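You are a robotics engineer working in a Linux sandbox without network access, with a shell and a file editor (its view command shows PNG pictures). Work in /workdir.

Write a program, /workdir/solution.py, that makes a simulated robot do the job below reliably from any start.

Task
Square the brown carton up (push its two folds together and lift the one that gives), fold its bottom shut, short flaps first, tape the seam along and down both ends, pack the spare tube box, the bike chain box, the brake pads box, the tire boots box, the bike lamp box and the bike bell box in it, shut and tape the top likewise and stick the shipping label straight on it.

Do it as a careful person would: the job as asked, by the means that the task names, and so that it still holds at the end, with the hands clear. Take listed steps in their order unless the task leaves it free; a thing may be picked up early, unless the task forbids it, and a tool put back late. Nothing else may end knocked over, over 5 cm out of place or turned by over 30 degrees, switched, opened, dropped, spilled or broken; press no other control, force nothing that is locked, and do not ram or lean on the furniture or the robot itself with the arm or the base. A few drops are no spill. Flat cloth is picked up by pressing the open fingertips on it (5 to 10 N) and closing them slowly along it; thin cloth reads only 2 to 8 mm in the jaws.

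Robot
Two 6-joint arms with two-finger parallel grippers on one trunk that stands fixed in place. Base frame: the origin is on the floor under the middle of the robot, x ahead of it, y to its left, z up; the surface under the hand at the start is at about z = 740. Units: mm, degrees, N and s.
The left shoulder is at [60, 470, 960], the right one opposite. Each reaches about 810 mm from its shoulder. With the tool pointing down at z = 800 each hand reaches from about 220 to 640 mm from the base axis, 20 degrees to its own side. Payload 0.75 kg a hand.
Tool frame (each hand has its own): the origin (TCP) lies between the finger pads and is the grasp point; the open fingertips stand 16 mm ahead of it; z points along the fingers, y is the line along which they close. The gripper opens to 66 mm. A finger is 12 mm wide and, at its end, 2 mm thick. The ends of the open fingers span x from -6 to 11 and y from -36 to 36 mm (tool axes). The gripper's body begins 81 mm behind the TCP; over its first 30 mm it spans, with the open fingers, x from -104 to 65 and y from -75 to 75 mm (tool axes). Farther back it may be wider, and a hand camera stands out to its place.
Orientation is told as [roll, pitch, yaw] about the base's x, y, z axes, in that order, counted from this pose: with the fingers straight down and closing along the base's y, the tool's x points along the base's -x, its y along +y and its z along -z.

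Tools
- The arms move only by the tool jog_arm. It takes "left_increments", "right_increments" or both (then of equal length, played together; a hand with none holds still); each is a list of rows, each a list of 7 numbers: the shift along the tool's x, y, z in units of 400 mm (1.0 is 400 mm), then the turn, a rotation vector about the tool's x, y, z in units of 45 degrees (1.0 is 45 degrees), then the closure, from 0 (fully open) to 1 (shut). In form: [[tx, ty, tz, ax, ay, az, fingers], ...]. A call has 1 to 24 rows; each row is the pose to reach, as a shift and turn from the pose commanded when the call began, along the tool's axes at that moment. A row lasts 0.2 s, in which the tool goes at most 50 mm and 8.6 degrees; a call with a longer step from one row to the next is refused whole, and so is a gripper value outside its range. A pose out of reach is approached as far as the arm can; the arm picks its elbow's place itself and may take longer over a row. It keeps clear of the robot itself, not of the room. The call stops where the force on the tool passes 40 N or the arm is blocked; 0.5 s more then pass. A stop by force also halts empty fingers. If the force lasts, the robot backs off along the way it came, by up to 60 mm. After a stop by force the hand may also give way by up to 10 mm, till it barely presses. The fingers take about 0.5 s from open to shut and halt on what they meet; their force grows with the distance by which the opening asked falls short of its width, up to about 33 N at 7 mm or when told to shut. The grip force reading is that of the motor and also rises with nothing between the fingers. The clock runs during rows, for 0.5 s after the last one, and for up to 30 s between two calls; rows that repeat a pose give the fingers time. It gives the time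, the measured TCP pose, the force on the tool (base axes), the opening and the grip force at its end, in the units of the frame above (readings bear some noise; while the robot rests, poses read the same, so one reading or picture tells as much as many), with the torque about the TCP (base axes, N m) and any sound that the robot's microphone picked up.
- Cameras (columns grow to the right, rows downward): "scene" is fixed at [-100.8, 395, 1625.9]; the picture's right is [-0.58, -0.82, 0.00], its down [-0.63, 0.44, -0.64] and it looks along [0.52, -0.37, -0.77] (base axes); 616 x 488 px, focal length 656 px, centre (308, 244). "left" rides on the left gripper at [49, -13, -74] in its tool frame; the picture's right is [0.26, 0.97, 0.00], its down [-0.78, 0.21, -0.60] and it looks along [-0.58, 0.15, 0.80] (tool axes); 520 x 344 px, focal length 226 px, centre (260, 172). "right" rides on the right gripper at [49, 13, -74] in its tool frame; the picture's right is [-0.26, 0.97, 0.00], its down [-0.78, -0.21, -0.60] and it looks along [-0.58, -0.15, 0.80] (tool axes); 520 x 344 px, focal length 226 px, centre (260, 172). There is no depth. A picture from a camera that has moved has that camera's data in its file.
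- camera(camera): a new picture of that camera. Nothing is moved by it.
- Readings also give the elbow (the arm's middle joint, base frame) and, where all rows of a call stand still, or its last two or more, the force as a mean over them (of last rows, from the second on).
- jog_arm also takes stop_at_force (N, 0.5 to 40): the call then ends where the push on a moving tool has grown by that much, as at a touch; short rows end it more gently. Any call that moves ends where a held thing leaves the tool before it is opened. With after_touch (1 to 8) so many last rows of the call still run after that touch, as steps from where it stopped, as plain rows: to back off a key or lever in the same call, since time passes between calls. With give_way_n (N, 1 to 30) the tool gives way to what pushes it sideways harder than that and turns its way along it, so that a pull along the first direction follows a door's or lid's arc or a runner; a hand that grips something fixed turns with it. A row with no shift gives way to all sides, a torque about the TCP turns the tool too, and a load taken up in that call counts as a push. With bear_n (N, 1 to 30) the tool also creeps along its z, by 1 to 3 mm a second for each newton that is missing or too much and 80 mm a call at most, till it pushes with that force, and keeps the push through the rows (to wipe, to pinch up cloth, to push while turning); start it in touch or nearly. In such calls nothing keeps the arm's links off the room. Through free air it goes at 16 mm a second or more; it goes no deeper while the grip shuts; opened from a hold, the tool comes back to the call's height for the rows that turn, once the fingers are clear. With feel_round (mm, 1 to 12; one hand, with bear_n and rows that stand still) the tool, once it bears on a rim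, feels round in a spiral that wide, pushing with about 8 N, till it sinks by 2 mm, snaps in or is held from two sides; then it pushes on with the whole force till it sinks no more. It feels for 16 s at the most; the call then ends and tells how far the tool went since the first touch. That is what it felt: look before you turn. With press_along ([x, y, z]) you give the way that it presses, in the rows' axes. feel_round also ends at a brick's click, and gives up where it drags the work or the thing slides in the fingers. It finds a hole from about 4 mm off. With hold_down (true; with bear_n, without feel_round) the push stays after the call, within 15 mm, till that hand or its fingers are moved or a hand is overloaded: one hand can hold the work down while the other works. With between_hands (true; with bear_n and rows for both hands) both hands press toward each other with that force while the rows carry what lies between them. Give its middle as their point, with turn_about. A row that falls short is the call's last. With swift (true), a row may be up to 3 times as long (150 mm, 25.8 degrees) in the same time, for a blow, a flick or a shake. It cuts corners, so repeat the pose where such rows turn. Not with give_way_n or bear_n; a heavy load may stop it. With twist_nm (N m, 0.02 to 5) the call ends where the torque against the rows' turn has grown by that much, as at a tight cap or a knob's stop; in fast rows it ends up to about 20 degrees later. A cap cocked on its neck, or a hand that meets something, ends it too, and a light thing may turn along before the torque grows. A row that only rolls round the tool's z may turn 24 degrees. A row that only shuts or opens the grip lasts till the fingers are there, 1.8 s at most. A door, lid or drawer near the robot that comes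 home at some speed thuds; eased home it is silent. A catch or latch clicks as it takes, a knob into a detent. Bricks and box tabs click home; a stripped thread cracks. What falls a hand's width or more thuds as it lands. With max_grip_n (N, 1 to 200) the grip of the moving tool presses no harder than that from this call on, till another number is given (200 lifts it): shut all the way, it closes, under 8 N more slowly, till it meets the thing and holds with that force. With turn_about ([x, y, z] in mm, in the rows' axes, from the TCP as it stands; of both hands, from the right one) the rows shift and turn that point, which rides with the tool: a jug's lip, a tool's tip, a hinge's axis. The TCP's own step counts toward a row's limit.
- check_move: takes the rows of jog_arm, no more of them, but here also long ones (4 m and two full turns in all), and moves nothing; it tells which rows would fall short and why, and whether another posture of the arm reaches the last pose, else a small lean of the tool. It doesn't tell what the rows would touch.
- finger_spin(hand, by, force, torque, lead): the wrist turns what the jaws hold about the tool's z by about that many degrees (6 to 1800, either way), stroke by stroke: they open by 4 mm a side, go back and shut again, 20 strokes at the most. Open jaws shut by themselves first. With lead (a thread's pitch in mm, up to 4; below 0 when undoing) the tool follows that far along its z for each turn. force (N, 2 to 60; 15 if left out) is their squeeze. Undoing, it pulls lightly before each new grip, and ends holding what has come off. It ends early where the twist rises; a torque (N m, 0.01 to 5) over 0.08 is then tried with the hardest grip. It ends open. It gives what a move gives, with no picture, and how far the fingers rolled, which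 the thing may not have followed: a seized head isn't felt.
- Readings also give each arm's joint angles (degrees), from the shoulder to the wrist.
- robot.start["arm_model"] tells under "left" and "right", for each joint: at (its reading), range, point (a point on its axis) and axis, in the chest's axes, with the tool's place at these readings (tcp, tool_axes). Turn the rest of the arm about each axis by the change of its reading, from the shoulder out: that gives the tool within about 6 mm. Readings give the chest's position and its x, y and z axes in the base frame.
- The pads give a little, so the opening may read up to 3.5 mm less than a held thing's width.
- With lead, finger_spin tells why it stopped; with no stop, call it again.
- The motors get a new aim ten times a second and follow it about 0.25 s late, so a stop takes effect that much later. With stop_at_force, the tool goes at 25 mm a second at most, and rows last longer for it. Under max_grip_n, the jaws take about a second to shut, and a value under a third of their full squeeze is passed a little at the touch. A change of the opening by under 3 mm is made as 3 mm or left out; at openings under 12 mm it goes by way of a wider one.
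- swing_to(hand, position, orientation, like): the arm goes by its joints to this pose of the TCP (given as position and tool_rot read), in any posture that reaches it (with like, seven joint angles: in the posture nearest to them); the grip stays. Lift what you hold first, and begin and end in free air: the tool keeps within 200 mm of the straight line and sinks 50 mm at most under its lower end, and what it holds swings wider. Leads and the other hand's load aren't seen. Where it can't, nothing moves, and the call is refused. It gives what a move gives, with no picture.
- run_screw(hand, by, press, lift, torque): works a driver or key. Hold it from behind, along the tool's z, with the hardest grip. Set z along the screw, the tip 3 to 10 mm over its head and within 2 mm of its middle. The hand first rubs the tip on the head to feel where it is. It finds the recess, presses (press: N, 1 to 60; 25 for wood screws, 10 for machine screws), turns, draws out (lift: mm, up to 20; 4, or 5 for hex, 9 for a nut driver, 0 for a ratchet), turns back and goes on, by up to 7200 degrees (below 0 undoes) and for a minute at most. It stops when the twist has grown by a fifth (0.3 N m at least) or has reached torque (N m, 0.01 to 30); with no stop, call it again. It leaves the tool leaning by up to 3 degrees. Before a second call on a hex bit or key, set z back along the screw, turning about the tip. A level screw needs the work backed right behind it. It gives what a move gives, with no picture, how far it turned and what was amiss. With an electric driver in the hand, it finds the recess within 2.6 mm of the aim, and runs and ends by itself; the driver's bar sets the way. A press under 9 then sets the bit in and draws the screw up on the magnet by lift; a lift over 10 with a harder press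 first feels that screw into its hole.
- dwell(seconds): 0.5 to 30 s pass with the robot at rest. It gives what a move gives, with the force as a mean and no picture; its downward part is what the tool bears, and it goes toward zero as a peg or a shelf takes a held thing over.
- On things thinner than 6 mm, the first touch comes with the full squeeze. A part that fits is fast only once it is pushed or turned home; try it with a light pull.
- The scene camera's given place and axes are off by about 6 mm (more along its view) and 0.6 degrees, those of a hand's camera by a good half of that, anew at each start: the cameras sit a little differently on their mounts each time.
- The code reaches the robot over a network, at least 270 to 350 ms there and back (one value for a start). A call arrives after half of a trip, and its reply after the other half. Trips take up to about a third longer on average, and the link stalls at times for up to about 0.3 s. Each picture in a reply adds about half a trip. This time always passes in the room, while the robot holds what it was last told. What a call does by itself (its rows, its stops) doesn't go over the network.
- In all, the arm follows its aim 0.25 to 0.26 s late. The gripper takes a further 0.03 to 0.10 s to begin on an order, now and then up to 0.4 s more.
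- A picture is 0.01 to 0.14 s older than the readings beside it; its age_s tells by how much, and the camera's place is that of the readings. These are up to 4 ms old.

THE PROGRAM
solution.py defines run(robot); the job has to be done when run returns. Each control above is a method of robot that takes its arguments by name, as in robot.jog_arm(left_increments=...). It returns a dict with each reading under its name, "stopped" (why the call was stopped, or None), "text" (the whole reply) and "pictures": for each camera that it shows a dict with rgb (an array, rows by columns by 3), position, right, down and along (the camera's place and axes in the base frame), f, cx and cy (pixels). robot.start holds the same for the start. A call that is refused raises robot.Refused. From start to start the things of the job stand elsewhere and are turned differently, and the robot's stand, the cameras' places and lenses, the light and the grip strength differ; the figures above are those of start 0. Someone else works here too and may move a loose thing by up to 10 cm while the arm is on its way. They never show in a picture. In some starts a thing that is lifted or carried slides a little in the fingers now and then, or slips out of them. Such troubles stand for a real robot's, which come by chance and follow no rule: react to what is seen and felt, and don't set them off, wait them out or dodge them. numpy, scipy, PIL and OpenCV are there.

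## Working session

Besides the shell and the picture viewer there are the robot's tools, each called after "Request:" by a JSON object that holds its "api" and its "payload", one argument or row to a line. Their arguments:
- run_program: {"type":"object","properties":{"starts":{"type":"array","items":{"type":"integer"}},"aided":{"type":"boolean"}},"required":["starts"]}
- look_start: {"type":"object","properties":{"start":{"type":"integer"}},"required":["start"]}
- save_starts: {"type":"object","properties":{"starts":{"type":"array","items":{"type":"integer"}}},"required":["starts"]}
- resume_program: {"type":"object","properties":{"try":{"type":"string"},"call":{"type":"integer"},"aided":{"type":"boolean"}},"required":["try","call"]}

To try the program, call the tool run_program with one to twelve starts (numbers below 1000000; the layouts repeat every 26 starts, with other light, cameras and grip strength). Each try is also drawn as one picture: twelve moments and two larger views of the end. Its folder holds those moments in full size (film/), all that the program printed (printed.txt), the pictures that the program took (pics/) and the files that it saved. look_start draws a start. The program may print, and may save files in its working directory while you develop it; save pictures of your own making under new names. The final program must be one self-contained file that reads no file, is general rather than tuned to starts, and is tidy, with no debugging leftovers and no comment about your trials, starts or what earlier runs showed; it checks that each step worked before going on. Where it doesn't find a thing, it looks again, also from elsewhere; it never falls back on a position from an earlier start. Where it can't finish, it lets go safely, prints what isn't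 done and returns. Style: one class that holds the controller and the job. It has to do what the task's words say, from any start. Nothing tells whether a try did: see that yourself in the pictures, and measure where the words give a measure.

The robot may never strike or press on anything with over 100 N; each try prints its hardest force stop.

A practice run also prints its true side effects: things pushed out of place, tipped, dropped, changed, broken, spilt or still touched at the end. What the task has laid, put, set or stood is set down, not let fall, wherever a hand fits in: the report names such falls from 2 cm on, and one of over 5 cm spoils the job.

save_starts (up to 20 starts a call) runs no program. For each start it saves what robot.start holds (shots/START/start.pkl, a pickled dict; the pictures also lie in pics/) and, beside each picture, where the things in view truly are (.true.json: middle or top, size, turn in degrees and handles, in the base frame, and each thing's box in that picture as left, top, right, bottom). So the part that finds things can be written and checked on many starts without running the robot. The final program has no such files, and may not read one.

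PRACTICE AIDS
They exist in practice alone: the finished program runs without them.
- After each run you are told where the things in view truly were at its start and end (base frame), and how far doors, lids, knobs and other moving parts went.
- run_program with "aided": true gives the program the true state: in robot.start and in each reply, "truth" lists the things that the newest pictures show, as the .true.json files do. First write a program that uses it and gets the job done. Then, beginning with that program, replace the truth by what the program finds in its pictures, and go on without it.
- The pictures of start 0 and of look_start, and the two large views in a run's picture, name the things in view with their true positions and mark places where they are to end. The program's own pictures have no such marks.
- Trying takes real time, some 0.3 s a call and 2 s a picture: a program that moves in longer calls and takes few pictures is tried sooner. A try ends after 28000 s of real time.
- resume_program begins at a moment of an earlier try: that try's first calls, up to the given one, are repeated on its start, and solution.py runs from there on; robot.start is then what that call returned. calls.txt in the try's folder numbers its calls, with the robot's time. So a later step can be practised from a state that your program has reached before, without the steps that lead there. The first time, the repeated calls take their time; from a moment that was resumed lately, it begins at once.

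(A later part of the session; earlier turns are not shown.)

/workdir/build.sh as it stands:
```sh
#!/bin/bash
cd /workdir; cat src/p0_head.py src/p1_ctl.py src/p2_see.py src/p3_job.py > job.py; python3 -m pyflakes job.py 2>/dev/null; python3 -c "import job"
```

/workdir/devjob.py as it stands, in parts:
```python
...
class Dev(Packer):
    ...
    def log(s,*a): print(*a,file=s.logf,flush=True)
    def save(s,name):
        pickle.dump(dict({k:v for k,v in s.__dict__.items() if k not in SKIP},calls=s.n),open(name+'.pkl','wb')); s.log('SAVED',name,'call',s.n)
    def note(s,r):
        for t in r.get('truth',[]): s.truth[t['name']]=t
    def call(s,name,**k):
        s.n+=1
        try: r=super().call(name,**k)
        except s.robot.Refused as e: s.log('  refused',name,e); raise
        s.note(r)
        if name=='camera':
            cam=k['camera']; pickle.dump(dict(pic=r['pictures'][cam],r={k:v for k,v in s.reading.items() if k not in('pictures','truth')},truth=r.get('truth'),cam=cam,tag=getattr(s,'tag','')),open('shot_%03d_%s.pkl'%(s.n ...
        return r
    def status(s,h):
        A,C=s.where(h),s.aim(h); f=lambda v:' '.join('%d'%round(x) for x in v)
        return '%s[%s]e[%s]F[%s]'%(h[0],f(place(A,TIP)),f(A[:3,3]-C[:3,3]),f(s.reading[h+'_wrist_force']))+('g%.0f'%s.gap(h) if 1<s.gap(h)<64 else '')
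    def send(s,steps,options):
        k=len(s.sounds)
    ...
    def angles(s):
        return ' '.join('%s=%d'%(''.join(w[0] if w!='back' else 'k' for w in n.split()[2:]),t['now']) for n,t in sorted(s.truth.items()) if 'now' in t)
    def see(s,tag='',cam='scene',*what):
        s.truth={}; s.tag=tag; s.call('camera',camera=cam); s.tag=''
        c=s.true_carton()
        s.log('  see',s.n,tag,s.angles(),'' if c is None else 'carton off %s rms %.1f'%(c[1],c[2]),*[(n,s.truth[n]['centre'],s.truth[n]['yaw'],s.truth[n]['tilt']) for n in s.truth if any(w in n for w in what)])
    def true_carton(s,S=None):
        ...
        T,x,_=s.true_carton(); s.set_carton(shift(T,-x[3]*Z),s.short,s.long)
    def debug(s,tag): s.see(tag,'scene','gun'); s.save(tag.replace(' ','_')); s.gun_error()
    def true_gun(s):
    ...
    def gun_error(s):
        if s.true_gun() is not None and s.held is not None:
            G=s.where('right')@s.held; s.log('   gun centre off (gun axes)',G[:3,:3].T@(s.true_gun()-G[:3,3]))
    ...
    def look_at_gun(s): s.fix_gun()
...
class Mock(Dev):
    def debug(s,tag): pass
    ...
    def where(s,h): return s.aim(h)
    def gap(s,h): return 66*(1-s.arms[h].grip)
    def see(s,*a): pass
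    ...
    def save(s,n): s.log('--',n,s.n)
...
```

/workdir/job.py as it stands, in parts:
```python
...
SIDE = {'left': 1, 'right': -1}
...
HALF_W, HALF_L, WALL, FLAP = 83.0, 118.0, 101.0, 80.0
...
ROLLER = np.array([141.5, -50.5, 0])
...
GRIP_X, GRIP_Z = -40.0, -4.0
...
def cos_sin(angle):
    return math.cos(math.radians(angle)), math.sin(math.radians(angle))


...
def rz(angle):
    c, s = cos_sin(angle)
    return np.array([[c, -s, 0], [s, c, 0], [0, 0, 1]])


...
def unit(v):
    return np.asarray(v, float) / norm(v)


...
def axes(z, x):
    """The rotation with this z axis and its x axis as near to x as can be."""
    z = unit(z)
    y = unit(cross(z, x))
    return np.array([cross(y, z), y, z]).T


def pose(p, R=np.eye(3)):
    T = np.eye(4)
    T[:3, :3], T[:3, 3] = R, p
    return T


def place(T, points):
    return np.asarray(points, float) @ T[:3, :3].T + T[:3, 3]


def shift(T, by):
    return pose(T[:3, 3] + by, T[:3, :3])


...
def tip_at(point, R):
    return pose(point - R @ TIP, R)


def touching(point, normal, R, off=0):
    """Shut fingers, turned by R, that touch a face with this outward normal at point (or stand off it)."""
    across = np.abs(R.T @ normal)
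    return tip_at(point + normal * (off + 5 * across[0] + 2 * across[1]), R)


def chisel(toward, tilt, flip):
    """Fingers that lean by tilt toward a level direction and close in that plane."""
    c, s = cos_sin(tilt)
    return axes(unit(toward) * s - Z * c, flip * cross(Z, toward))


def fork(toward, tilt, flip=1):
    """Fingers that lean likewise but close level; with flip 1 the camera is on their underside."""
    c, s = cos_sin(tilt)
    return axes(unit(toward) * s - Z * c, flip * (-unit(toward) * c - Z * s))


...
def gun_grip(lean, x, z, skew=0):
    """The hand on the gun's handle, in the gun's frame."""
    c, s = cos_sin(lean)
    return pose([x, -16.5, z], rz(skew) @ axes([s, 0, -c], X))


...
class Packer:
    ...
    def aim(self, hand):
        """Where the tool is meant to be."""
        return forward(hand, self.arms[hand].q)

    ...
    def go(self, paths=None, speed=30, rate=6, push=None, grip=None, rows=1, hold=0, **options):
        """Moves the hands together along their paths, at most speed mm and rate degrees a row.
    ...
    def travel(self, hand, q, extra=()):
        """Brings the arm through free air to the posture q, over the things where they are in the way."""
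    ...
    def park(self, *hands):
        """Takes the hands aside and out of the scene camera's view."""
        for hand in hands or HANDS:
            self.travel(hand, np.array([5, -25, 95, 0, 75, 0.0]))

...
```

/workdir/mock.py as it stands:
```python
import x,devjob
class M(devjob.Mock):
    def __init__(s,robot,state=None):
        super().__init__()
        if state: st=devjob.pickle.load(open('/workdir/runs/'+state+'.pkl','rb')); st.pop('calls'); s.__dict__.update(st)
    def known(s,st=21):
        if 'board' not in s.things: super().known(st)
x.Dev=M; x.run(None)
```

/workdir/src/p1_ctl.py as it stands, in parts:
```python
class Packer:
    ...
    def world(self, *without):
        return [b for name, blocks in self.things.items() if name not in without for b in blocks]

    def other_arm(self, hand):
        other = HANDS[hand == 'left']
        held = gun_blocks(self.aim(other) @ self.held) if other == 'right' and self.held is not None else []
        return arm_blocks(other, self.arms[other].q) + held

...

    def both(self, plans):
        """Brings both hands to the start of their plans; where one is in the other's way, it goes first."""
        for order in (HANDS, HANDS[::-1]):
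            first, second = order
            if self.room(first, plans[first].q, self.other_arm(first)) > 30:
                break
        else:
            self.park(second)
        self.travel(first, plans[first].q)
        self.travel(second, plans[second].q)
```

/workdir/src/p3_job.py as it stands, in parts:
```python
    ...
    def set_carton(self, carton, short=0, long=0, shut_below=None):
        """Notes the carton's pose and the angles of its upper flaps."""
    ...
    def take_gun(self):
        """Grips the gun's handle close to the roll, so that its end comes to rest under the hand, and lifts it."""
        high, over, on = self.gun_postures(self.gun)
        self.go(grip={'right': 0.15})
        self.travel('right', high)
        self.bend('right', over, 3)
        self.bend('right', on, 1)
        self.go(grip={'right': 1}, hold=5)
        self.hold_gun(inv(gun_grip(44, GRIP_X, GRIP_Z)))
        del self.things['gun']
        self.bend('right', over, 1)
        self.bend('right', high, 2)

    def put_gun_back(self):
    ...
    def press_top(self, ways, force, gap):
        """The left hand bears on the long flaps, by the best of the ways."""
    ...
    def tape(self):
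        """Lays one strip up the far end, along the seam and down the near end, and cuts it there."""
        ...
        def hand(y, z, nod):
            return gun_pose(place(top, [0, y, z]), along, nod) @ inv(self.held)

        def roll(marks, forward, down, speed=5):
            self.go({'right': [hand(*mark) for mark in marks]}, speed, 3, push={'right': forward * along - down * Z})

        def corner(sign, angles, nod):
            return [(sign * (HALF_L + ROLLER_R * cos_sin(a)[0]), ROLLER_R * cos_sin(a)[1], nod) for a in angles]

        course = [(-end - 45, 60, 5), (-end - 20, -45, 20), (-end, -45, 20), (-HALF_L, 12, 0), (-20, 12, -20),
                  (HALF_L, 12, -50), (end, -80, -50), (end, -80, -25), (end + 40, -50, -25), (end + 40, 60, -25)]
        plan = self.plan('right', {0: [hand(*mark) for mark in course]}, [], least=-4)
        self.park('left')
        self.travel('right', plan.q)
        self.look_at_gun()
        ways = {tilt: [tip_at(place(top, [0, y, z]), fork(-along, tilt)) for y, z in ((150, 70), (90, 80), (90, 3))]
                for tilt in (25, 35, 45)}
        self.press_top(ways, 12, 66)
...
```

Request:
{"api": "resume_program", "payload": {
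  "try": "runs/051_start21",
  "call": 158,
  "aided": true
}}

```text
start 21: the program crashed; ended at 376 s after 4 calls; force stops 0; side effects: bs carton left is still touched; bs gun is still touched; bs carton back bottom is still touched; picture: runs/053_start21/film.png
truly, at the start (base frame, mm): brown carton middle [405.0, 35.0, 742.0], turned -90.0 degrees; spare tube box middle [535.0, 345.0, 760.0], turned -4.0 degrees; brown carton inside top [360.0, 35.0, 823.0], turned -90.0 degrees; bike chain box middle [525.0, 240.0, 752.0], turned 3.0 degrees; brake pads box middle [410.0, 350.0, 751.0], turned 5.0 degrees; tire boots box middle [405.0, 245.0, 751.0], turned -6.0 degrees; bike lamp box middle [305.0, 345.0, 757.0], turned -86.0 degrees; bike bell box middle [305.0, 240.0, 759.0], turned -95.0 degrees; shipping label middle [490.0, -500.0, 815.0], turned -90.0 degrees; brown carton back bottom flap middle [314.0, -125.0, 751.0], turned to 0.0 degrees (shut 90.0, open 0.0); brown carton back wall middle [405.0, -125.0, 751.0], turned to 178.0 degrees (shut 90.0, open 0.0); brown carton front bottom flap middle [314.0, 35.0, 742.0], turned to 0.0 degrees (shut 90.0, open 0.0); brown carton left bottom flap middle [318.0, 70.0, 748.0], turned to 0.0 degrees (shut 90.0, open 0.0); brown carton back top flap middle [496.0, -125.0, 751.0], turned to 0.0 degrees (shut 90.0, open 0.0); brown carton left wall middle [405.0, 70.0, 748.0], turned to 2.0 degrees (shut 90.0, open 0.0); brown carton front top flap middle [496.0, 35.0, 742.0], turned to 0.0 degrees (shut 90.0, open 0.0)
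truly, at the end (base frame, mm): brown carton middle [281.0, -88.0, 872.0], turned -23.0 degrees; spare tube box middle [535.0, 345.0, 760.0], turned -4.0 degrees; brown carton inside top [314.0, -13.0, 916.0], turned -23.0 degrees; bike chain box middle [525.0, 240.0, 752.0], turned 3.0 degrees; brake pads box middle [410.0, 350.0, 751.0], turned 5.0 degrees; tire boots box middle [405.0, 246.0, 751.0], turned -5.0 degrees; bike lamp box middle [305.0, 345.0, 757.0], turned -86.0 degrees; shipping label middle [490.0, -500.0, 815.0], turned -90.0 degrees; brown carton right wall middle [418.0, -58.0, 872.0], turned to 92.3 degrees (shut 90.0, open 0.0); brown carton right bottom flap middle [380.0, -43.0, 912.0], turned to 99.0 degrees (shut 90.0, open 0.0); red tape gun middle [341.0, -37.0, 1050.0], turned -40.0 degrees; brown carton front bottom flap middle [292.0, -62.0, 952.0], turned to 43.1 degrees (shut 90.0, open 0.0); brown carton back bottom flap middle [325.0, 30.0, 936.0], turned to 70.2 degrees (shut 90.0, open 0.0); brown carton back wall middle [340.0, 65.0, 872.0], turned to 87.7 degrees (shut 90.0, open 0.0); brown carton left bottom flap middle [241.0, 20.0, 911.0], turned to 99.9 degrees (shut 90.0, open 0.0); brown carton back top flap middle [340.0, 65.0, 780.0], turned to 0.2 degrees (shut 90.0, open 0.0)
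truly, parts that move: brown carton back bottom flap turns from 90 (shut) to 0 (open) degrees: 0 at the start, 0 to 90.7 on the way, 70.2 at the end; brown carton back wall turns from 90 (shut) to 0 (open) degrees: 178 at the start, 87.7 to 178 on the way, 87.7 at the end; brown carton front bottom flap turns from 90 (shut) to 0 (open) degrees: 0 at the start, 0 to 90.7 on the way, 43.1 at the end; brown carton left bottom flap turns from 90 (shut) to 0 (open) degrees: 0 at the start, 0 to 100.1 on the way, 99.9 at the end; brown carton back top flap turns from 90 (shut) to 0 (open) degrees: 0 at the start, 0 to 0.3 on the way, 0.2 at the end; brown carton left wall turns from 90 (shut) to 0 (open) degrees: 2 at the start, 2 to 92.3 on the way, 92.3 at the end; brown carton front top flap turns from 90 (shut) to 0 (open) degrees: 0 at the start, 0 to 0.1 on the way, 0.1 at the end; brown carton left top flap turns from 90 (shut) to 0 (open) degrees: -0 at the start, -0 to -0 on the way, -0 at the end
Traceback (most recent call last):
  File "/workdir/x.py", line 14, in run
    roll([(100,12,N)],2,6); d.debug('a')
    ~~~~^^^^^^^^^^^^^^^^^^
  File "/workdir/x.py", line 8, in roll
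    s.go({'right':[hand(*m) for m in marks]},speed,3,push={'right':forward*along-down*Z})
    ~~~~^^^^^^^^^^^^^^^^^^^^^^^^^^^^^^^^^^^^^^^^^^^^^^^^^^^^^^^^^^^^^^^^^^^^^^^^^^^^^^^^^
  File "/workdir/job.py", line 398, in go
    return self.follow({h: trace(h, p, self.arms[h].q) for h, p in poses.items()}, push, grip, hold, options)
           ~~~~~~~~~~~^^^^^^^^^^^^^^^^^^^^^^^^^^^^^^^^^^^^^^^^^^^^^^^^^^^^^^^^^^^^^^^^^^^^^^^^^^^^^^^^^^^^^^^
  File "/workdir/job.py", line 411, in follow
    if self.send({h: s[:24] for h, s in steps.items()}, options):
       ~~~~~~~~~^^^^^^^^^^^^^^^^^^^^^^^^^^^^^^^^^^^^^^^^^^^^^^^^
  File "/workdir/devjob.py", line 43, in send
    try: return super().send(steps,options)
                ~~~~~~~~~~~~^^^^^^^^^^^^^^^
  File "/workdir/job.py", line 444, in send
    raise RuntimeError(f"a move was cut short ({reply['stopped'] or 'out of reach'})")
RuntimeError: a move was cut short (stopped in row 10 (right hand): the arm was blocked; the commanded pose is now the measured one)
```

```bash
cd /workdir && W=170 ./last.sh 3 1.1 280,100,520,330 | grep -v SAVED
```

```text
runs/053_start21
resumed 051_start21/hold
       [ 60  12 -45] 2 6 roller at [-4.4 10.9 11.9] [ 84  13  86 -62  63  32] 174 []
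  see 161  kbf=87 ktf=0 kw=87 fbf=32 ftf=0 lbf=99 rbf=99 rw=92 carton off [-50.5  29.5 -36.2   4.4] rms 24.9 ('red tape gun', [337.0, -45.0, 1065.0], -33.0, 92)
   fix gun [6.2 4.1 0.4] 6.724880970579958
  File "/workdir/x.py", line 14, in run
    roll([(100,12,N)],2,6); d.debug('a')
    ~~~~^^^^^^^^^^^^^^^^^^
  File "/workdir/x.py", line 8, in roll
    s.go({'right':[hand(*m) for m in marks]},speed,3,push={'right':forward*along-down*Z})
```

View /workdir/v/a.png

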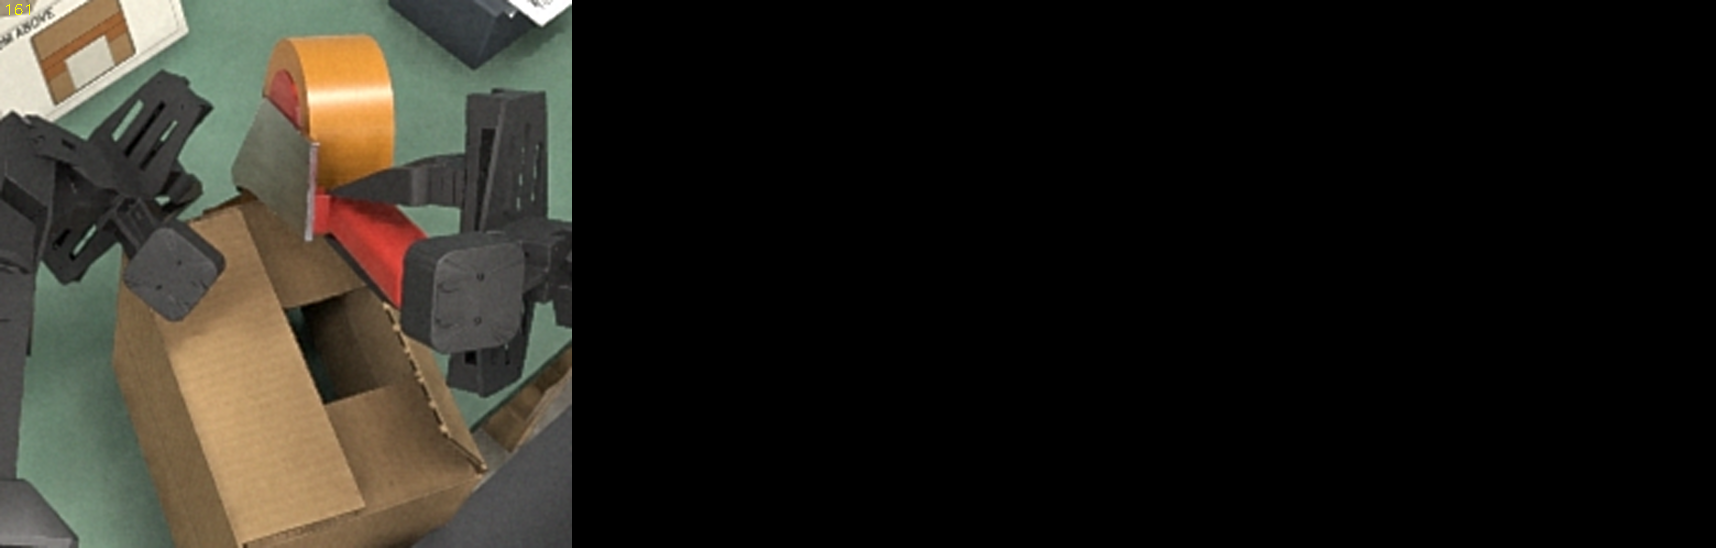

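```bash
cd /workdir && python3 - <<'E'
p=open('src/p3_job.py').read()
a=p.index("        course = [(-end - 45")
p=p[:a]+'''        far, near = 36, -60
        course = [(-end - 45, 60, 5), (-end - 20, -45, far), (-end, -45, far), (-end, 0, far - 6), (-HALF_L, 12, 15),
                  (-20, 12, -20), (HALF_L - 15, 12, near), (end, -80, near), (end, -80, -25), (end + 30, -60, -25),
                  (end + 30, 60, -25)]
        plan = self.plan('right', {0: [hand(*mark) for mark in course]}, [], least=-4)
        self.park('left')
        self.travel('right', plan.q)
        self.look_at_gun()
        ways = {tilt: [tip_at(place(top, [0, y, z]), fork(-along, tilt)) for y, z in ((150, 70), (90, 80), (90, 3))]
                for tilt in (25, 35, 45)}
        self.press_top(ways, 14, 66)
        self.set_carton(self.carton, self.short, 90)
        roll(course[1:2], 0, 0, 15)
        roll(course[2:3], 0, 0, 3)
        roll(course[2:3], 9, 0)
        self.debug('far')
        roll(course[3:4], 9, -1)
        self.debug('far up')
        for angle, nod in ((30, 25), (60, 20), (90, 15)):
            roll(corner(-1, [angle], nod), 9 * cos_sin(angle)[0] + 1, 9 * cos_sin(angle)[1], 3)
        roll([(-30, 12, -8)], 2, 9)
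        self.debug('mid')
        held = self.aim('left')
        self.go({'left': shift(held, 15 * Z)}, 5, push={'left': np.zeros(3)})
        self.go({'left': [shift(held, 50 * along + 25 * Z), shift(held, 100 * along + 60 * Z)]}, 15)
        ways = {(yaw, flip): [touching(place(top, [50, -30, 0]), Z, chisel(rz(yaw) @ -across, 47, flip), off)
                              for off in (50, 0)] for yaw in (-30, -15, 0, 15, 30) for flip in (1, -1)}
        above = self.press_top(ways, 14, 0)
        self.debug('hold')
        roll([(60, 12, -45)], 2, 9)
        roll(course[6:7], 1, 9)
        self.debug('edge')
        roll(corner(1, [90], near), -1, 9)
        for angle in (60, 30, 0):
            roll(corner(1, [angle], near), -9 * cos_sin(angle)[0] - 1, 9 * cos_sin(angle)[1], 3)
        self.debug('round')
        roll([(end, -30, near)], -9, 1)
        roll(course[7:8], -9, 1)
        self.debug('down')
        for nod in (-50, -45, -40, -35, -30, -25):
            roll([(end + max(0, nod + 38) * 0.4, -80, nod)], -5, 0)
            if nod % 10:
                self.debug('cut%d' % nod)
        roll(course[9:], 0, 0, 10)
        self.go({'left': above}, 10, push={'left': np.zeros(3)})
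'''
open('src/p3_job.py','w').write(p)
p=open('devjob.py').read()
p=p.replace("        s.note(r)\n        if name=='camera':","        s.note(r)\n        if r.get('heard') and name!='jog_arm': s.log('  heard',name,r['heard'])\n        if name=='camera':")
p=p.replace("    def status(s,h):\n","""    def status(s,h):
        if h=='right' and s.held is not None and s.carton is not None:
            return 'roller[%d %d %d]'%tuple(np.round(place(inv(s.carton)@s.where(h)@s.held,ROLLER)-1.5*Z))+'g%.1f'%s.gap(h)+' T%.2f'%norm(s.reading['right_ft_torque'])
""")
p=p.replace("s.see(tag,'scene','gun'); s.save(tag.replace(' ','_')); s.gun_error()","s.see(tag,'scene'); s.save(tag.replace(' ','_'))")
p=p.replace("""        s.log('  see',s.n,tag,s.angles(),'' if c is None else 'carton off %s rms %.1f'%(c[1],c[2]),""","""        g=s.truth.get('red tape gun'); G=s.held is not None and s.where('right')@s.held
        s.log('  see',s.n,tag,s.angles() if s.held is None else ' '.join(a for a in s.angles().split() if 'f' in a and a[0] in 'kf'),'' if c is None else 'off %s %.1f'%(c[1],c[2]),*(['gun',G[:3,:3].T@(g['centre']-G[:3,3]),g['tilt']] if g and s.held is not None else []),""")
open('devjob.py','w').write(p)
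p=open('src/p3_job.py').read()
p=p.replace("inv(gun_grip(44, GRIP_X, GRIP_Z))","inv(gun_grip(50, GRIP_X - 2, GRIP_Z - 4))")
open('src/p3_job.py','w').write(p)
E
cat > x.py <<'E'
from devjob import *
def run(robot):
    d=Dev(robot,'047_start21/long'); s=d
    d.take_gun()
    d.tape(); d.debug('taped')
    d.put_gun_back(); d.park(); d.debug('back')
E
./build.sh; python3 mock.py
```

```text
  plan r 0 15 ease 16 99 [ 16  29  36  25  82 -30]
  plan l 25 20 ease 35 99 [ 71  17  79 -15  62  38]
  plan l (30, 1) 17 ease 17 99 [  43   46   44 -139  -63   26]
```

Request:
{"api": "resume_program", "payload": {
  "try": "runs/047_start21",
  "call": 112,
  "aided": true
}}

```text
start 21: the program crashed; ended at 375 s after 44 calls; force stops 0; side effects: bs carton left is still touched; bs gun is still touched; bs carton back bottom is still touched; picture: runs/054_start21/film.png
truly, at the start (base frame, mm): brown carton middle [405.0, 35.0, 742.0], turned -90.0 degrees; spare tube box middle [535.0, 345.0, 760.0], turned -4.0 degrees; brown carton inside top [360.0, 35.0, 823.0], turned -90.0 degrees; bike chain box middle [525.0, 240.0, 752.0], turned 3.0 degrees; brake pads box middle [410.0, 350.0, 751.0], turned 5.0 degrees; tire boots box middle [405.0, 245.0, 751.0], turned -6.0 degrees; bike lamp box middle [305.0, 345.0, 757.0], turned -86.0 degrees; bike bell box middle [305.0, 240.0, 759.0], turned -95.0 degrees; shipping label middle [490.0, -500.0, 815.0], turned -90.0 degrees; brown carton back bottom flap middle [314.0, -125.0, 751.0], turned to 0.0 degrees (shut 90.0, open 0.0); brown carton back wall middle [405.0, -125.0, 751.0], turned to 178.0 degrees (shut 90.0, open 0.0); brown carton front bottom flap middle [314.0, 35.0,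 742.0], turned to 0.0 degrees (shut 90.0, open 0.0); brown carton left bottom flap middle [318.0, 70.0, 748.0], turned to 0.0 degrees (shut 90.0, open 0.0); brown carton back top flap middle [496.0, -125.0, 751.0], turned to 0.0 degrees (shut 90.0, open 0.0); brown carton left wall middle [405.0, 70.0, 748.0], turned to 2.0 degrees (shut 90.0, open 0.0); brown carton front top flap middle [496.0, 35.0, 742.0], turned to 0.0 degrees (shut 90.0, open 0.0)
truly, at the end (base frame, mm): brown carton middle [275.0, -82.0, 871.0], turned -30.0 degrees; spare tube box middle [535.0, 345.0, 760.0], turned -4.0 degrees; brown carton inside top [315.0, -11.0, 916.0], turned -30.0 degrees; bike chain box middle [525.0, 240.0, 752.0], turned 3.0 degrees; brake pads box middle [410.0, 350.0, 751.0], turned 5.0 degrees; tire boots box middle [405.0, 246.0, 751.0], turned -5.0 degrees; bike lamp box middle [305.0, 345.0, 757.0], turned -86.0 degrees; shipping label middle [490.0, -500.0, 815.0], turned -90.0 degrees; brown carton right bottom flap middle [380.0, -49.0, 912.0], turned to 99.1 degrees (shut 90.0, open 0.0); red tape gun middle [333.0, -40.0, 1048.0], turned -47.0 degrees; brown carton front bottom flap middle [290.0, -56.0, 949.0], turned to 48.3 degrees (shut 90.0, open 0.0); brown carton back bottom flap middle [332.0, 27.0, 925.0], turned to 86.3 degrees (shut 90.0, open 0.0); brown carton right top flap middle [415.0, -68.0, 784.0], turned to 0.0 degrees (shut 90.0, open 0.0); brown carton left bottom flap middle [247.0, 29.0, 911.0], turned to 100.0 degrees (shut 90.0, open 0.0); brown carton back wall middle [352.0, 62.0, 871.0], turned to 88.4 degrees (shut 90.0, open 0.0); brown carton back top flap middle [352.0, 62.0, 780.0], turned to 0.9 degrees (shut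 90.0, open 0.0)
truly, parts that move: brown carton back bottom flap turns from 90 (shut) to 0 (open) degrees: 0 at the start, 0 to 90.7 on the way, 86.3 at the end; brown carton back wall turns from 90 (shut) to 0 (open) degrees: 178 at the start, 87.7 to 178 on the way, 88.4 at the end; brown carton front bottom flap turns from 90 (shut) to 0 (open) degrees: 0 at the start, 0 to 90.7 on the way, 48.3 at the end; brown carton left bottom flap turns from 90 (shut) to 0 (open) degrees: 0 at the start, 0 to 100.1 on the way, 100 at the end; brown carton back top flap turns from 90 (shut) to 0 (open) degrees: 0 at the start, -0.6 to 1.1 on the way, 0.9 at the end; brown carton left wall turns from 90 (shut) to 0 (open) degrees: 2 at the start, 2 to 91.6 on the way, 91.6 at the end; brown carton front top flap turns from 90 (shut) to 0 (open) degrees: 0 at the start, 0 to 1.6 on the way, 0.3 at the end; brown carton right bottom flap turns from 90 (shut) to 0 (open) degrees: 99.4 at the start, 99.1 to 99.4 on the way, 99.1 at the end
Traceback (most recent call last):
  File "/workdir/x.py", line 5, in run
    d.tape(); d.debug('taped')
    ~~~~~~^^
  File "/workdir/job.py", line 813, in tape
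    roll(course[6:7], 1, 9)
    ~~~~^^^^^^^^^^^^^^^^^^^
  File "/workdir/job.py", line 778, in roll
    self.go({'right': [hand(*mark) for mark in marks]}, speed, 3, push={'right': forward * along - down * Z})
    ~~~~~~~^^^^^^^^^^^^^^^^^^^^^^^^^^^^^^^^^^^^^^^^^^^^^^^^^^^^^^^^^^^^^^^^^^^^^^^^^^^^^^^^^^^^^^^^^^^^^^^^^^
  File "/workdir/job.py", line 398, in go
    return self.follow({h: trace(h, p, self.arms[h].q) for h, p in poses.items()}, push, grip, hold, options)
           ~~~~~~~~~~~^^^^^^^^^^^^^^^^^^^^^^^^^^^^^^^^^^^^^^^^^^^^^^^^^^^^^^^^^^^^^^^^^^^^^^^^^^^^^^^^^^^^^^^
  File "/workdir/job.py", line 411, in follow
    if self.send({h: s[:24] for h, s in steps.items()}, options):
       ~~~~~~~~~^^^^^^^^^^^^^^^^^^^^^^^^^^^^^^^^^^^^^^^^^^^^^^^^
  File "/workdir/devjob.py", line 46, in send
    try: return super().send(steps,options)
                ~~~~~~~~~~~~^^^^^^^^^^^^^^^
  File "/workdir/job.py", line 444, in send
    raise RuntimeError(f"a move was cut short ({reply['stopped'] or 'out of reach'})")
RuntimeError: a move was cut short (stopped in row 11 (right hand): the arm was blocked; the commanded pose is now the measured one)
```

```bash
cd /workdir && W=170 ./last.sh 5 0.62 280,60,520,320 | grep -v SAVED
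```

```text
runs/054_start21
resumed 047_start21/long
#113 r[379 -175 1012]e[-3 -1 -2]F[1 0 -4]g56
#117 r[401 -374 816]e[-1 0 -1]F[-7 -2 2]g56
#118 r[415 -372 754]e[0 0 -1]F[-5 -2 4]g56
#119 r[415 -372 753]e[-1 1 -2]F[-4 -3 5]g22
#120 roller[-125 -318 -99]g21.7 T0.40
#121 roller[-131 -316 74]g21.7 T0.46
  plan r 0 15 ease 16 99 [ 16  29  36  25  82 -30]
  see 127  kbf=53 fbf=53 off [ 0.1  0.1 -0.1  0.8] 0.6 gun [-0.8  2.1  0.3] 91 ('red tape gun', [585.0, -237.0, 1118.0], 133.0, 91)
   fix gun [-0.8  2.1  0.3] 1.1179298303503635
  plan l 25 20 ease 35 99 [ 71  17  79 -15  62  38]
#128 l[387 442 1182]e[-1 1 1]F[7 -1 5]
#131 l[326 -42 937]e[3 -2 11]F[0 -1 11]
#132 l[326 -41 925]e[3 -1 -1]F[3 -6 17]
#133 roller[-2 -152 -46]g21.7 T0.39
#134 roller[-1 -133 -51]g21.7 T0.27
#135 roller[2 -122 -50]g22.8 T1.07
  see 136 far kbf=90 fbf=90 off [-0.2  0.3 -0.   0.8] 0.6 gun [ 3.4  2.5 -0.7] 89
#137 roller[3 -119 -5]g22.8 T1.08 rip
  see 138 far up kbf=90 fbf=90 off [-1.  -0.2 -0.3  1.1] 0.7 gun [ 2.9  3.5 -0.3] 90
#139 roller[2 -117 -5]g22.8 T0.63
#140 roller[-2 -116 -8]g22.8 T0.23
#141 roller[-8 -124 -10]g22.0 T0.21
#142 roller[-16 -107 -11]g23.1 T1.47
#143 roller[-16 -92 -6]g25.2 T1.67
  see 144 mid kbf=90 fbf=90 off [-8.6 -3.  -0.9  2.4] 1.2 gun [ 2.1  8.5 -0.2] 80
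#145 l[316 -42 945]e[-7 -2 4]F[-1 1 -2]
#146 l[245 21 984]e[2 0 -2]F[4 -9 0]
  plan l (30, 1) 17 ease 17 99 [  43   46   44 -139  -63   26]
#147 l[244 22 984]e[1 2 -2]F[2 -10 0]
#151 l[449 -74 929]e[0 -2 5]F[2 -1 6]
#152 l[449 -70 906]e[1 2 -18]F[-3 3 11]
  see 153 hold kbf=90 ktf=0 fbf=53 ftf=0 off [-52.1  25.4 -42.8   0.8] 24.8 gun [7.6 1.2 2.5] 87
#154 roller[-10 -3 -11]g23.1 T1.17
#155 roller[-9 9 7]g23.8 T1.66
#156 roller[-10 1 8]g23.4 T0.31
  File "/workdir/x.py", line 5, in run
    d.tape(); d.debug('taped')
    ~~~~~~^^
  File "/workdir/job.py", line 813, in tape
    roll(course[6:7], 1, 9)
```

View /workdir/v/a.png

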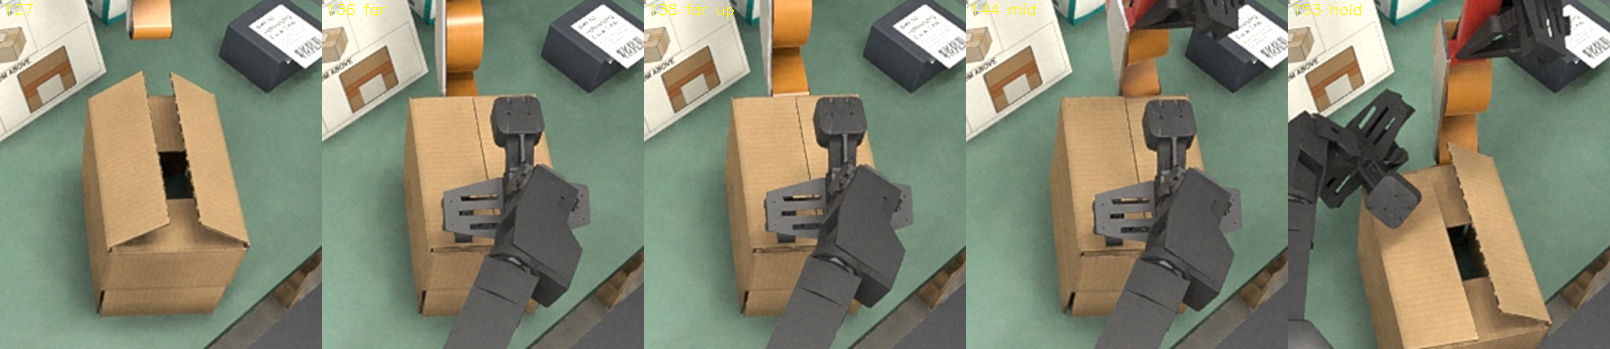

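```bash
cd /workdir && python3 - <<'E'
p=open('src/p3_job.py').read()
a=p.index("        roll(course[3:4], 9, -1)"); b=p.index("        self.debug('mid')")
p=p[:a]+'''        roll([(-end, -5, far - 4)], 9, -2)
        self.debug('far up')
        roll([(-end, 12, far - 10)], 4, -2, 3)
        roll([(-end + 6, 20, 20), (-110, 18, 15)], 0, 0, 3)
        roll([(-108, 12, 10)], 1, 8, 2)
        self.debug('over')
        roll([(-30, 12, -8)], 2, 8)
'''+p[b:]
a=p.index("        roll([(60, 12, -45)], 2, 9)"); b=p.index("        self.debug('down')")
p=p[:a]+'''        roll([(60, 12, -45)], 2, 8)
        roll(course[6:7], 1, 8)
        self.debug('edge')
        roll([(HALF_L - 6, 12, near)], 0, 6, 3)
        roll([(HALF_L + 4, 15, near)], 0, 0, 3)
        roll([(end + 4, 8, near)], 0, 0, 3)
        roll([(end + 4, -10, near)], 0, 0, 3)
        roll([(end, -14, near)], -8, 0, 1)
        self.debug('round')
        roll([(end, -40, near)], -8, 1)
        roll(course[7:8], -8, 1)
'''+p[b:]
a=p.index("        def corner(sign"); b=p.index("        far, near = ")
p=p[:a]+p[b:]
open('src/p3_job.py','w').write(p)
E
./build.sh; python3 mock.py
```

```text
  plan r 0 15 ease 16 99 [ 16  29  36  25  82 -30]
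  plan l 25 20 ease 35 99 [ 71  17  79 -15  62  38]
  plan l (30, 1) 17 ease 17 99 [  43   46   44 -139  -63   26]
```

Request:
{"api": "resume_program", "payload": {
  "try": "runs/047_start21",
  "call": 112,
  "aided": true
}}

```text
start 21: the program ran to its end; ended at 447 s after 85 calls; force stops 0; side effects: none; picture: runs/055_start21/film.png
truly, at the start (base frame, mm): brown carton middle [405.0, 35.0, 742.0], turned -90.0 degrees; spare tube box middle [535.0, 345.0, 760.0], turned -4.0 degrees; brown carton inside top [360.0, 35.0, 823.0], turned -90.0 degrees; bike chain box middle [525.0, 240.0, 752.0], turned 3.0 degrees; brake pads box middle [410.0, 350.0, 751.0], turned 5.0 degrees; tire boots box middle [405.0, 245.0, 751.0], turned -6.0 degrees; bike lamp box middle [305.0, 345.0, 757.0], turned -86.0 degrees; bike bell box middle [305.0, 240.0, 759.0], turned -95.0 degrees; shipping label middle [490.0, -500.0, 815.0], turned -90.0 degrees; brown carton back bottom flap middle [314.0, -125.0, 751.0], turned to 0.0 degrees (shut 90.0, open 0.0); brown carton back wall middle [405.0, -125.0, 751.0], turned to 178.0 degrees (shut 90.0, open 0.0); brown carton front bottom flap middle [314.0, 35.0, 742.0], turned to 0.0 degrees (shut 90.0, open 0.0); brown carton left bottom flap middle [318.0, 70.0, 748.0], turned to 0.0 degrees (shut 90.0, open 0.0); brown carton back top flap middle [496.0, -125.0, 751.0], turned to 0.0 degrees (shut 90.0, open 0.0); brown carton left wall middle [405.0, 70.0, 748.0], turned to 2.0 degrees (shut 90.0, open 0.0); brown carton front top flap middle [496.0, 35.0, 742.0], turned to 0.0 degrees (shut 90.0, open 0.0)
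truly, at the end (base frame, mm): brown carton middle [345.0, -157.0, 871.0], turned -36.0 degrees; spare tube box middle [535.0, 345.0, 760.0], turned -4.0 degrees; brown carton inside top [393.0, -91.0, 916.0], turned -36.0 degrees; bike chain box middle [525.0, 240.0, 752.0], turned 3.0 degrees; brake pads box middle [410.0, 350.0, 751.0], turned 5.0 degrees; tire boots box middle [405.0, 246.0, 751.0], turned -5.0 degrees; bike lamp box middle [305.0, 345.0, 757.0], turned -86.0 degrees; bike bell box middle [305.0, 240.0, 759.0], turned -95.0 degrees; shipping label middle [490.0, -500.0, 815.0], turned -90.0 degrees; brown carton front bottom flap middle [369.0, -124.0, 922.0], turned to 90.6 degrees (shut 90.0, open 0.0); brown carton right bottom flap middle [457.0, -137.0, 911.0], turned to 99.9 degrees (shut 90.0, open 0.0); brown carton right wall middle [489.0, -161.0, 871.0], turned to 88.7 degrees (shut 90.0, open 0.0); label feeder middle [516.0, -500.0, 777.0], turned -90.0 degrees; red tape gun middle [444.0, -352.0, 769.0], turned 7.0 degrees
truly, parts that move: brown carton back bottom flap turns from 90 (shut) to 0 (open) degrees: 0 at the start, 0 to 90.7 on the way, 90.7 at the end; brown carton back wall turns from 90 (shut) to 0 (open) degrees: 178 at the start, 91.3 to 178 on the way, 91.3 at the end; brown carton front bottom flap turns from 90 (shut) to 0 (open) degrees: 0 at the start, 0 to 90.7 on the way, 90.6 at the end; brown carton left bottom flap turns from 90 (shut) to 0 (open) degrees: 0 at the start, 0 to 100.1 on the way, 100.1 at the end; brown carton back top flap turns from 90 (shut) to 0 (open) degrees: 0 at the start, 0 to 2.1 on the way, 2.1 at the end; brown carton left wall turns from 90 (shut) to 0 (open) degrees: 2 at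 the start, 2 to 88.7 on the way, 88.7 at the end; brown carton front top flap turns from 90 (shut) to 0 (open) degrees: 0 at the start, 0 to 1.6 on the way, 0.5 at the end; brown carton right bottom flap turns from 90 (shut) to 0 (open) degrees: 99.4 at the start, 99.4 to 99.9 on the way, 99.9 at the end
```

```bash
cd /workdir && W=170 ./last.sh 5 0.62 280,60,520,320 | grep -v SAVED | tail -n +12
```

```text
  plan l 25 20 ease 35 99 [ 71  17  79 -15  62  38]
#128 l[386 443 1182]e[-2 1 1]F[6 -1 6]
#131 l[327 -41 937]e[4 -1 11]F[0 -2 10]
#132 l[326 -40 925]e[3 0 0]F[1 -3 18]
#133 roller[-3 -151 -46]g21.7 T0.42
#134 roller[-1 -131 -50]g21.7 T0.20
#135 roller[3 -122 -50]g22.4 T1.10
  see 136 far kbf=90 fbf=90 off [-0.3  0.6 -0.2  1.1] 0.5 gun [-0.2  2.5 -0.8] 90
#137 roller[3 -118 -9]g22.8 T0.99 rip
  see 138 far up kbf=90 fbf=90 off [-0.9  0.8 -0.4  1.4] 0.7 gun [ 0.4  3.3 -0.1] 90
#139 roller[6 -116 15]g22.4 T0.21 rip
#140 roller[0 -111 16]g21.7 T0.28
#141 roller[1 -107 14]g22.0 T0.74 rip
  see 142 over kbf=90 fbf=90 off [-1.3  0.9 -0.3  0.8] 0.6 gun [2.5 0.9 0.2] 90
#143 roller[4 -36 14]g22.0 T0.35 rip, rip, rip, rip
#144 roller[2 -24 14]g22.0 T0.22
  see 145 mid kbf=90 fbf=90 off [-1.3  0.9 -0.3  0.8] 0.6 gun [ 2.3 -0.4 -0.4] 90
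#146 l[323 -38 940]e[0 2 -1]F[3 -7 -3]
#147 l[244 21 984]e[1 1 -2]F[4 -11 1]
  plan l (30, 1) 17 ease 17 99 [  43   46   44 -139  -63   26]
#148 l[244 22 984]e[1 2 -1]F[2 -6 -1]
#152 l[446 -75 926]e[-3 -3 2]F[2 -1 5]
#153 l[447 -75 923]e[-2 -3 -1]F[-8 10 16]
  see 154 hold kbf=90 ktf=1 fbf=90 ftf=0 off [-0.9  1.2 -0.2  0.7] 0.6 gun [ 2.5 -0.7  0.7] 90
#155 roller[0 15 6]g22.8 T0.82 rip
#156 roller[-4 69 3]g22.8 T0.31 rip, rip, rip
#157 roller[-5 109 0]g22.8 T0.27 rip
  see 158 edge kbf=90 ktf=1 fbf=90 ftf=1 off [-0.9  1.2 -0.2  0.7] 0.6 gun [-1.2  3.3  2.3] 90
#159 roller[-4 113 3]g22.4 T0.21
#160 roller[-4 123 11]g21.7 T0.47
#161 roller[-2 136 5]g21.7 T0.50
#162 roller[-1 138 -13]g21.7 T0.36
#163 roller[1 125 -20]g22.4 T1.03 snap, rip
  see 164 round kbf=90 ktf=1 fbf=90 ftf=1 off [-0.9  1.2 -0.2  0.7] 0.6 gun [ 3.6 -1.6  0.5] 90
#165 roller[1 124 -42]g22.4 T1.03 rip
#166 roller[2 122 -83]g22.8 T1.00
  see 167 down kbf=90 ktf=1 fbf=90 ftf=0 off [-0.9  1.2 -0.2  0.7] 0.6 gun [ 3.3 -2.2  1.1] 91
#168 roller[2 125 -82]g22.8 T0.30
#169 roller[1 131 -81]g22.4 T0.32
  see 170 cut-45 kbf=90 ktf=1 fbf=90 ftf=0 off [-0.9  1.2 -0.2  0.7] 0.6 gun [ 3.  -1.5  1.4] 90
#171 roller[2 138 -78]g22.4 T0.35
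#172 roller[4 144 -76]g22.4 T0.50
  see 173 cut-35 kbf=90 ktf=1 fbf=90 ftf=0 off [-0.9  1.2 -0.2  0.7] 0.6 gun [ 3.  -2.7  2. ] 90
#174 roller[4 150 -73]g22.4 T0.53
#175 roller[5 156 -69]g22.4 T0.56
  see 176 cut-25 kbf=90 ktf=1 fbf=90 ftf=0 off [-0.9  1.2 -0.2  0.7] 0.6 gun [ 2.9 -3.   2.3] 90
#177 roller[-2 161 57]g22.0 T0.33 snap
#178 l[446 -74 971]e[-3 -3 -3]F[2 -3 -5]
  see 179 taped kbf=90 ktf=2 fbf=90 ftf=0 off [ 0.1  1.8 -0.1  0.7] 0.6 gun [ 2.7 -2.6  0.5] 90
  refused swing_to it found no way there; nothing moved
#187 roller[-129 -316 -105]g21.7 T0.11
#188 roller[-116 -329 -180]g21.7 T0.18
#189 r[415 -373 753]e[-1 -1 -2]F[-4 -2 2]g56
#190 r[403 -375 818]e[1 0 1]F[6 3 -7]g56
#191 r[411 -372 935]e[1 1 3]F[6 4 -5]g56
  see 197 back fbf=90 rbf=99 rw=88 off [-0.3  2.2  0.4  0.6] 0.6
```

View /workdir/v/a.png

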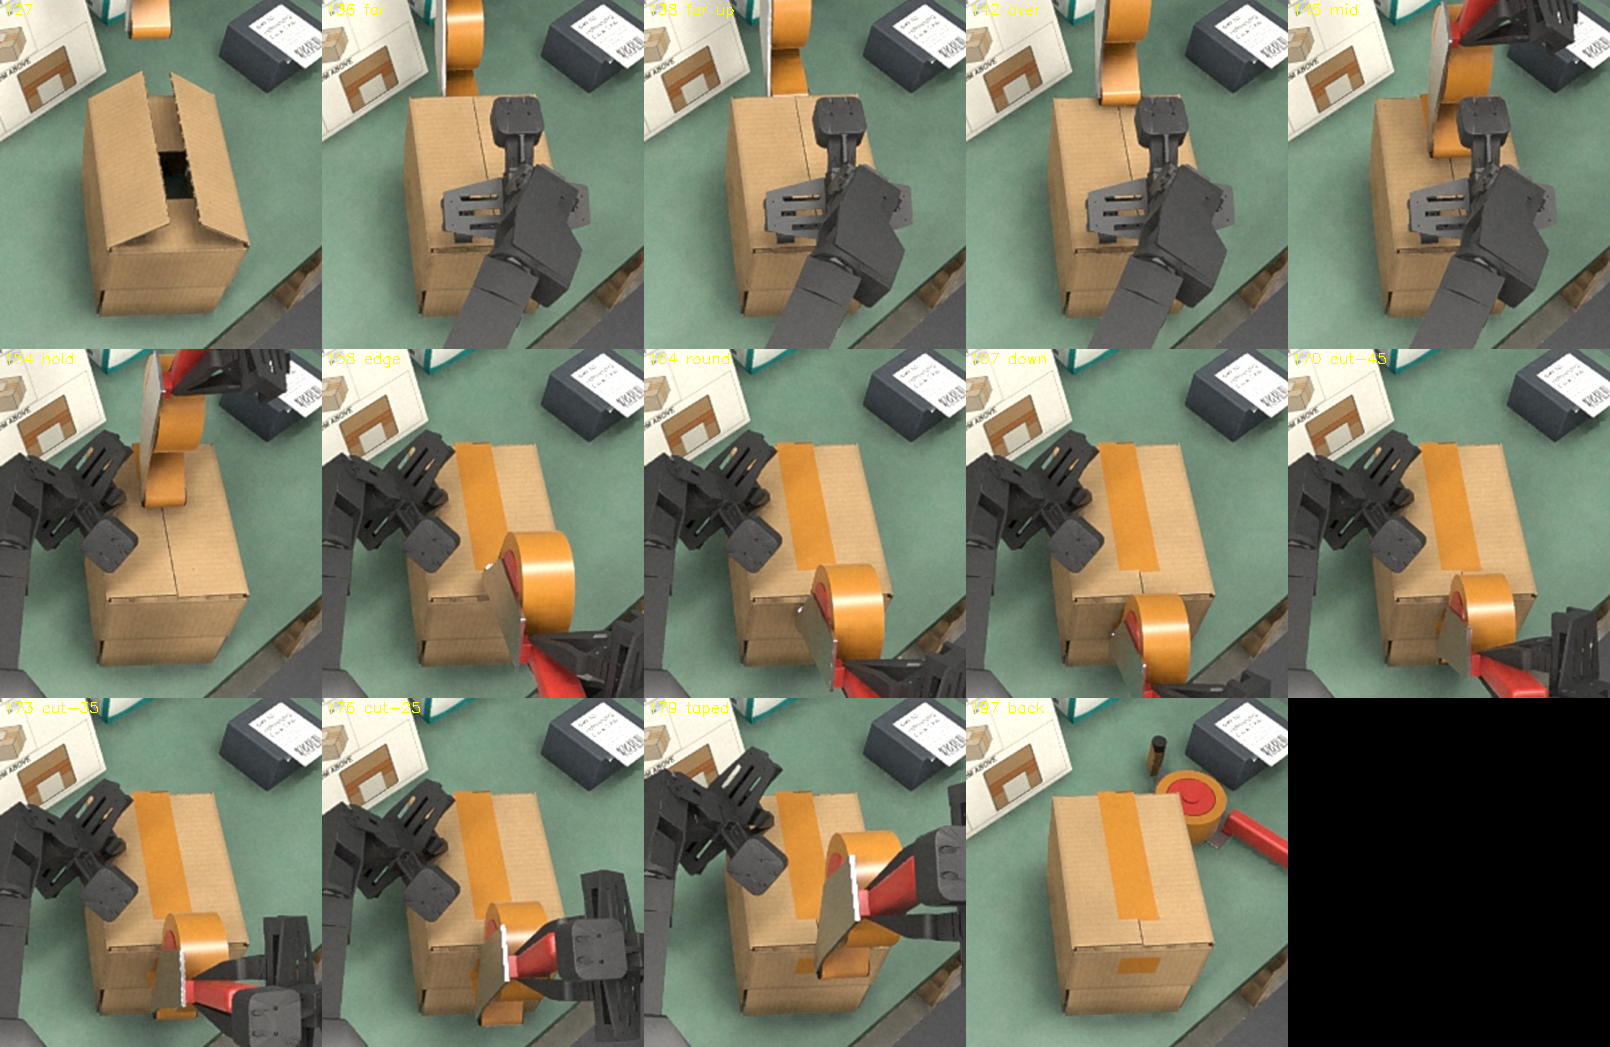

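```bash
cd /workdir
python3 - <<'E'
p=open('src/p1_ctl.py').read()
p=p.replace('''    def both(self, plans):''','''    def face(self, hand, point, sights, far):
        """Brings the hand's camera to look at a point along one of the lines of sight, past the open fingers."""
        gaze, ways = axes([-0.33, 0.09 * SIDE[hand], 0.94], X), {}
        for (i, sight), roll in itertools.product(enumerate(sights), range(0, 360, 20)):
            R = axes(sight, X + 0.01 * Y) @ rz(roll) @ gaze.T
            ways[i, roll] = [pose(point - far * unit(sight) - R @ [49, -13 * SIDE[hand], -74], R)]
        plan = self.plan(hand, ways, self.world() + self.other_arm(hand), 66, 0, enough=30, least=8)
        self.go(grip={hand: 0})
        self.travel(hand, plan.q)

    def both(self, plans):''')
open('src/p1_ctl.py','w').write(p)
p=open('src/p3_job.py').read()
a=p.index("        far, near = 36, -60"); b=p.index("        plan = self.plan('right', {0: [hand")
p=p[:a]+'''        far, near = 36, -60
        course = [(-end - 45, 60, 5), (-end - 20, -55, far), (-end, -55, far), (-end, 0, far - 6), (-HALF_L, 12, 15),
                  (-20, 12, -20), (HALF_L - 15, 12, -45), (end, -60, near), (end, -60, -25), (end + 30, -50, -25),
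                  (end + 30, 60, -25)]
'''+p[b:]
a=p.index("        roll(course[2:3], 9, 0)"); b=p.index("        self.debug('mid')")
p=p[:a]+'''        roll(course[2:3], 10, 0)
        roll([(-end, -25, far)], 10, -2)
        roll([(-end, 2, far - 4)], 10, -2)
        self.debug('far up')
        roll([(-end, 14, far - 10)], 4, -2, 3)
        roll([(-end + 6, 20, 20), (-110, 18, 15)], 0, 0, 3)
        roll([(-110, 12, 10)], 1, 10, 2)
        self.debug('over')
        roll([(-30, 12, -8)], 2, 10)
'''+p[b:]
a=p.index("        roll([(60, 12, -45)], 2, 8)"); b=p.index("        self.debug('down')")
p=p[:a]+'''        roll([(20, 12, -20)], 2, 11)
        roll([(60, 12, -30)], 2, 11)
        roll([(100, 12, -40)], 1, 12)
        self.debug('edge')
        roll([(HALF_L - 4, 12, -42)], 0, 12, 3)
        roll([(HALF_L - 2, 13, -48)], 0, 0, 1)
        roll([(HALF_L + 4, 15, near)], 0, 0, 3)
        roll([(end + 4, 8, near)], 0, 0, 3)
        roll([(end + 2, -4, near)], 0, 0, 3)
        roll([(end, -5, near)], -9, 0, 1)
        self.debug('round')
        roll([(end, -30, near)], -9, 1)
        roll(course[7:8], -9, 1)
'''+p[b:]
p=p.replace("-80, nod)], -5, 0)","-60, nod)], -5, 0)").replace("""            if nod % 10:
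                self.debug('cut%d' % nod)
""","")
open('src/p3_job.py','w').write(p)
E
cat > x.py <<'E'
from devjob import *
def run(robot):
    d=Dev(robot,'047_start21/long'); s=d
    d.take_gun()
    d.tape(); d.debug('taped')
    d.put_gun_back(); d.park(); d.debug('back'); d.verbose=0
    C=d.carton; a=C[:3,1]; x=C[:3,0]
    for h,y,sx in (('right',-1,-1),('left',1,1)):
        d.face(h,place(C,[0,y*118,-15]),[-y*a-sx*x*k-Z*u for k in (0.3,0.8) for u in (0.6,1)],190); d.see('end',h); d.park(h)
E
./build.sh; python3 mock.py
```

```text
  plan r 0 15 ease 16 99 [ 16  29  36  25  82 -30]
  plan l 25 20 ease 35 99 [ 71  17  79 -15  62  38]
  plan l (30, 1) 17 ease 17 99 [  43   46   44 -139  -63   26]
  plan r (3, 300) 30 ease 41 50 long flaps 0 [  4  23 100  72  70  91]
  plan l (1, 260) 30 ease 45 70 long flaps 0 [67 10 93 -8 50  2]
```

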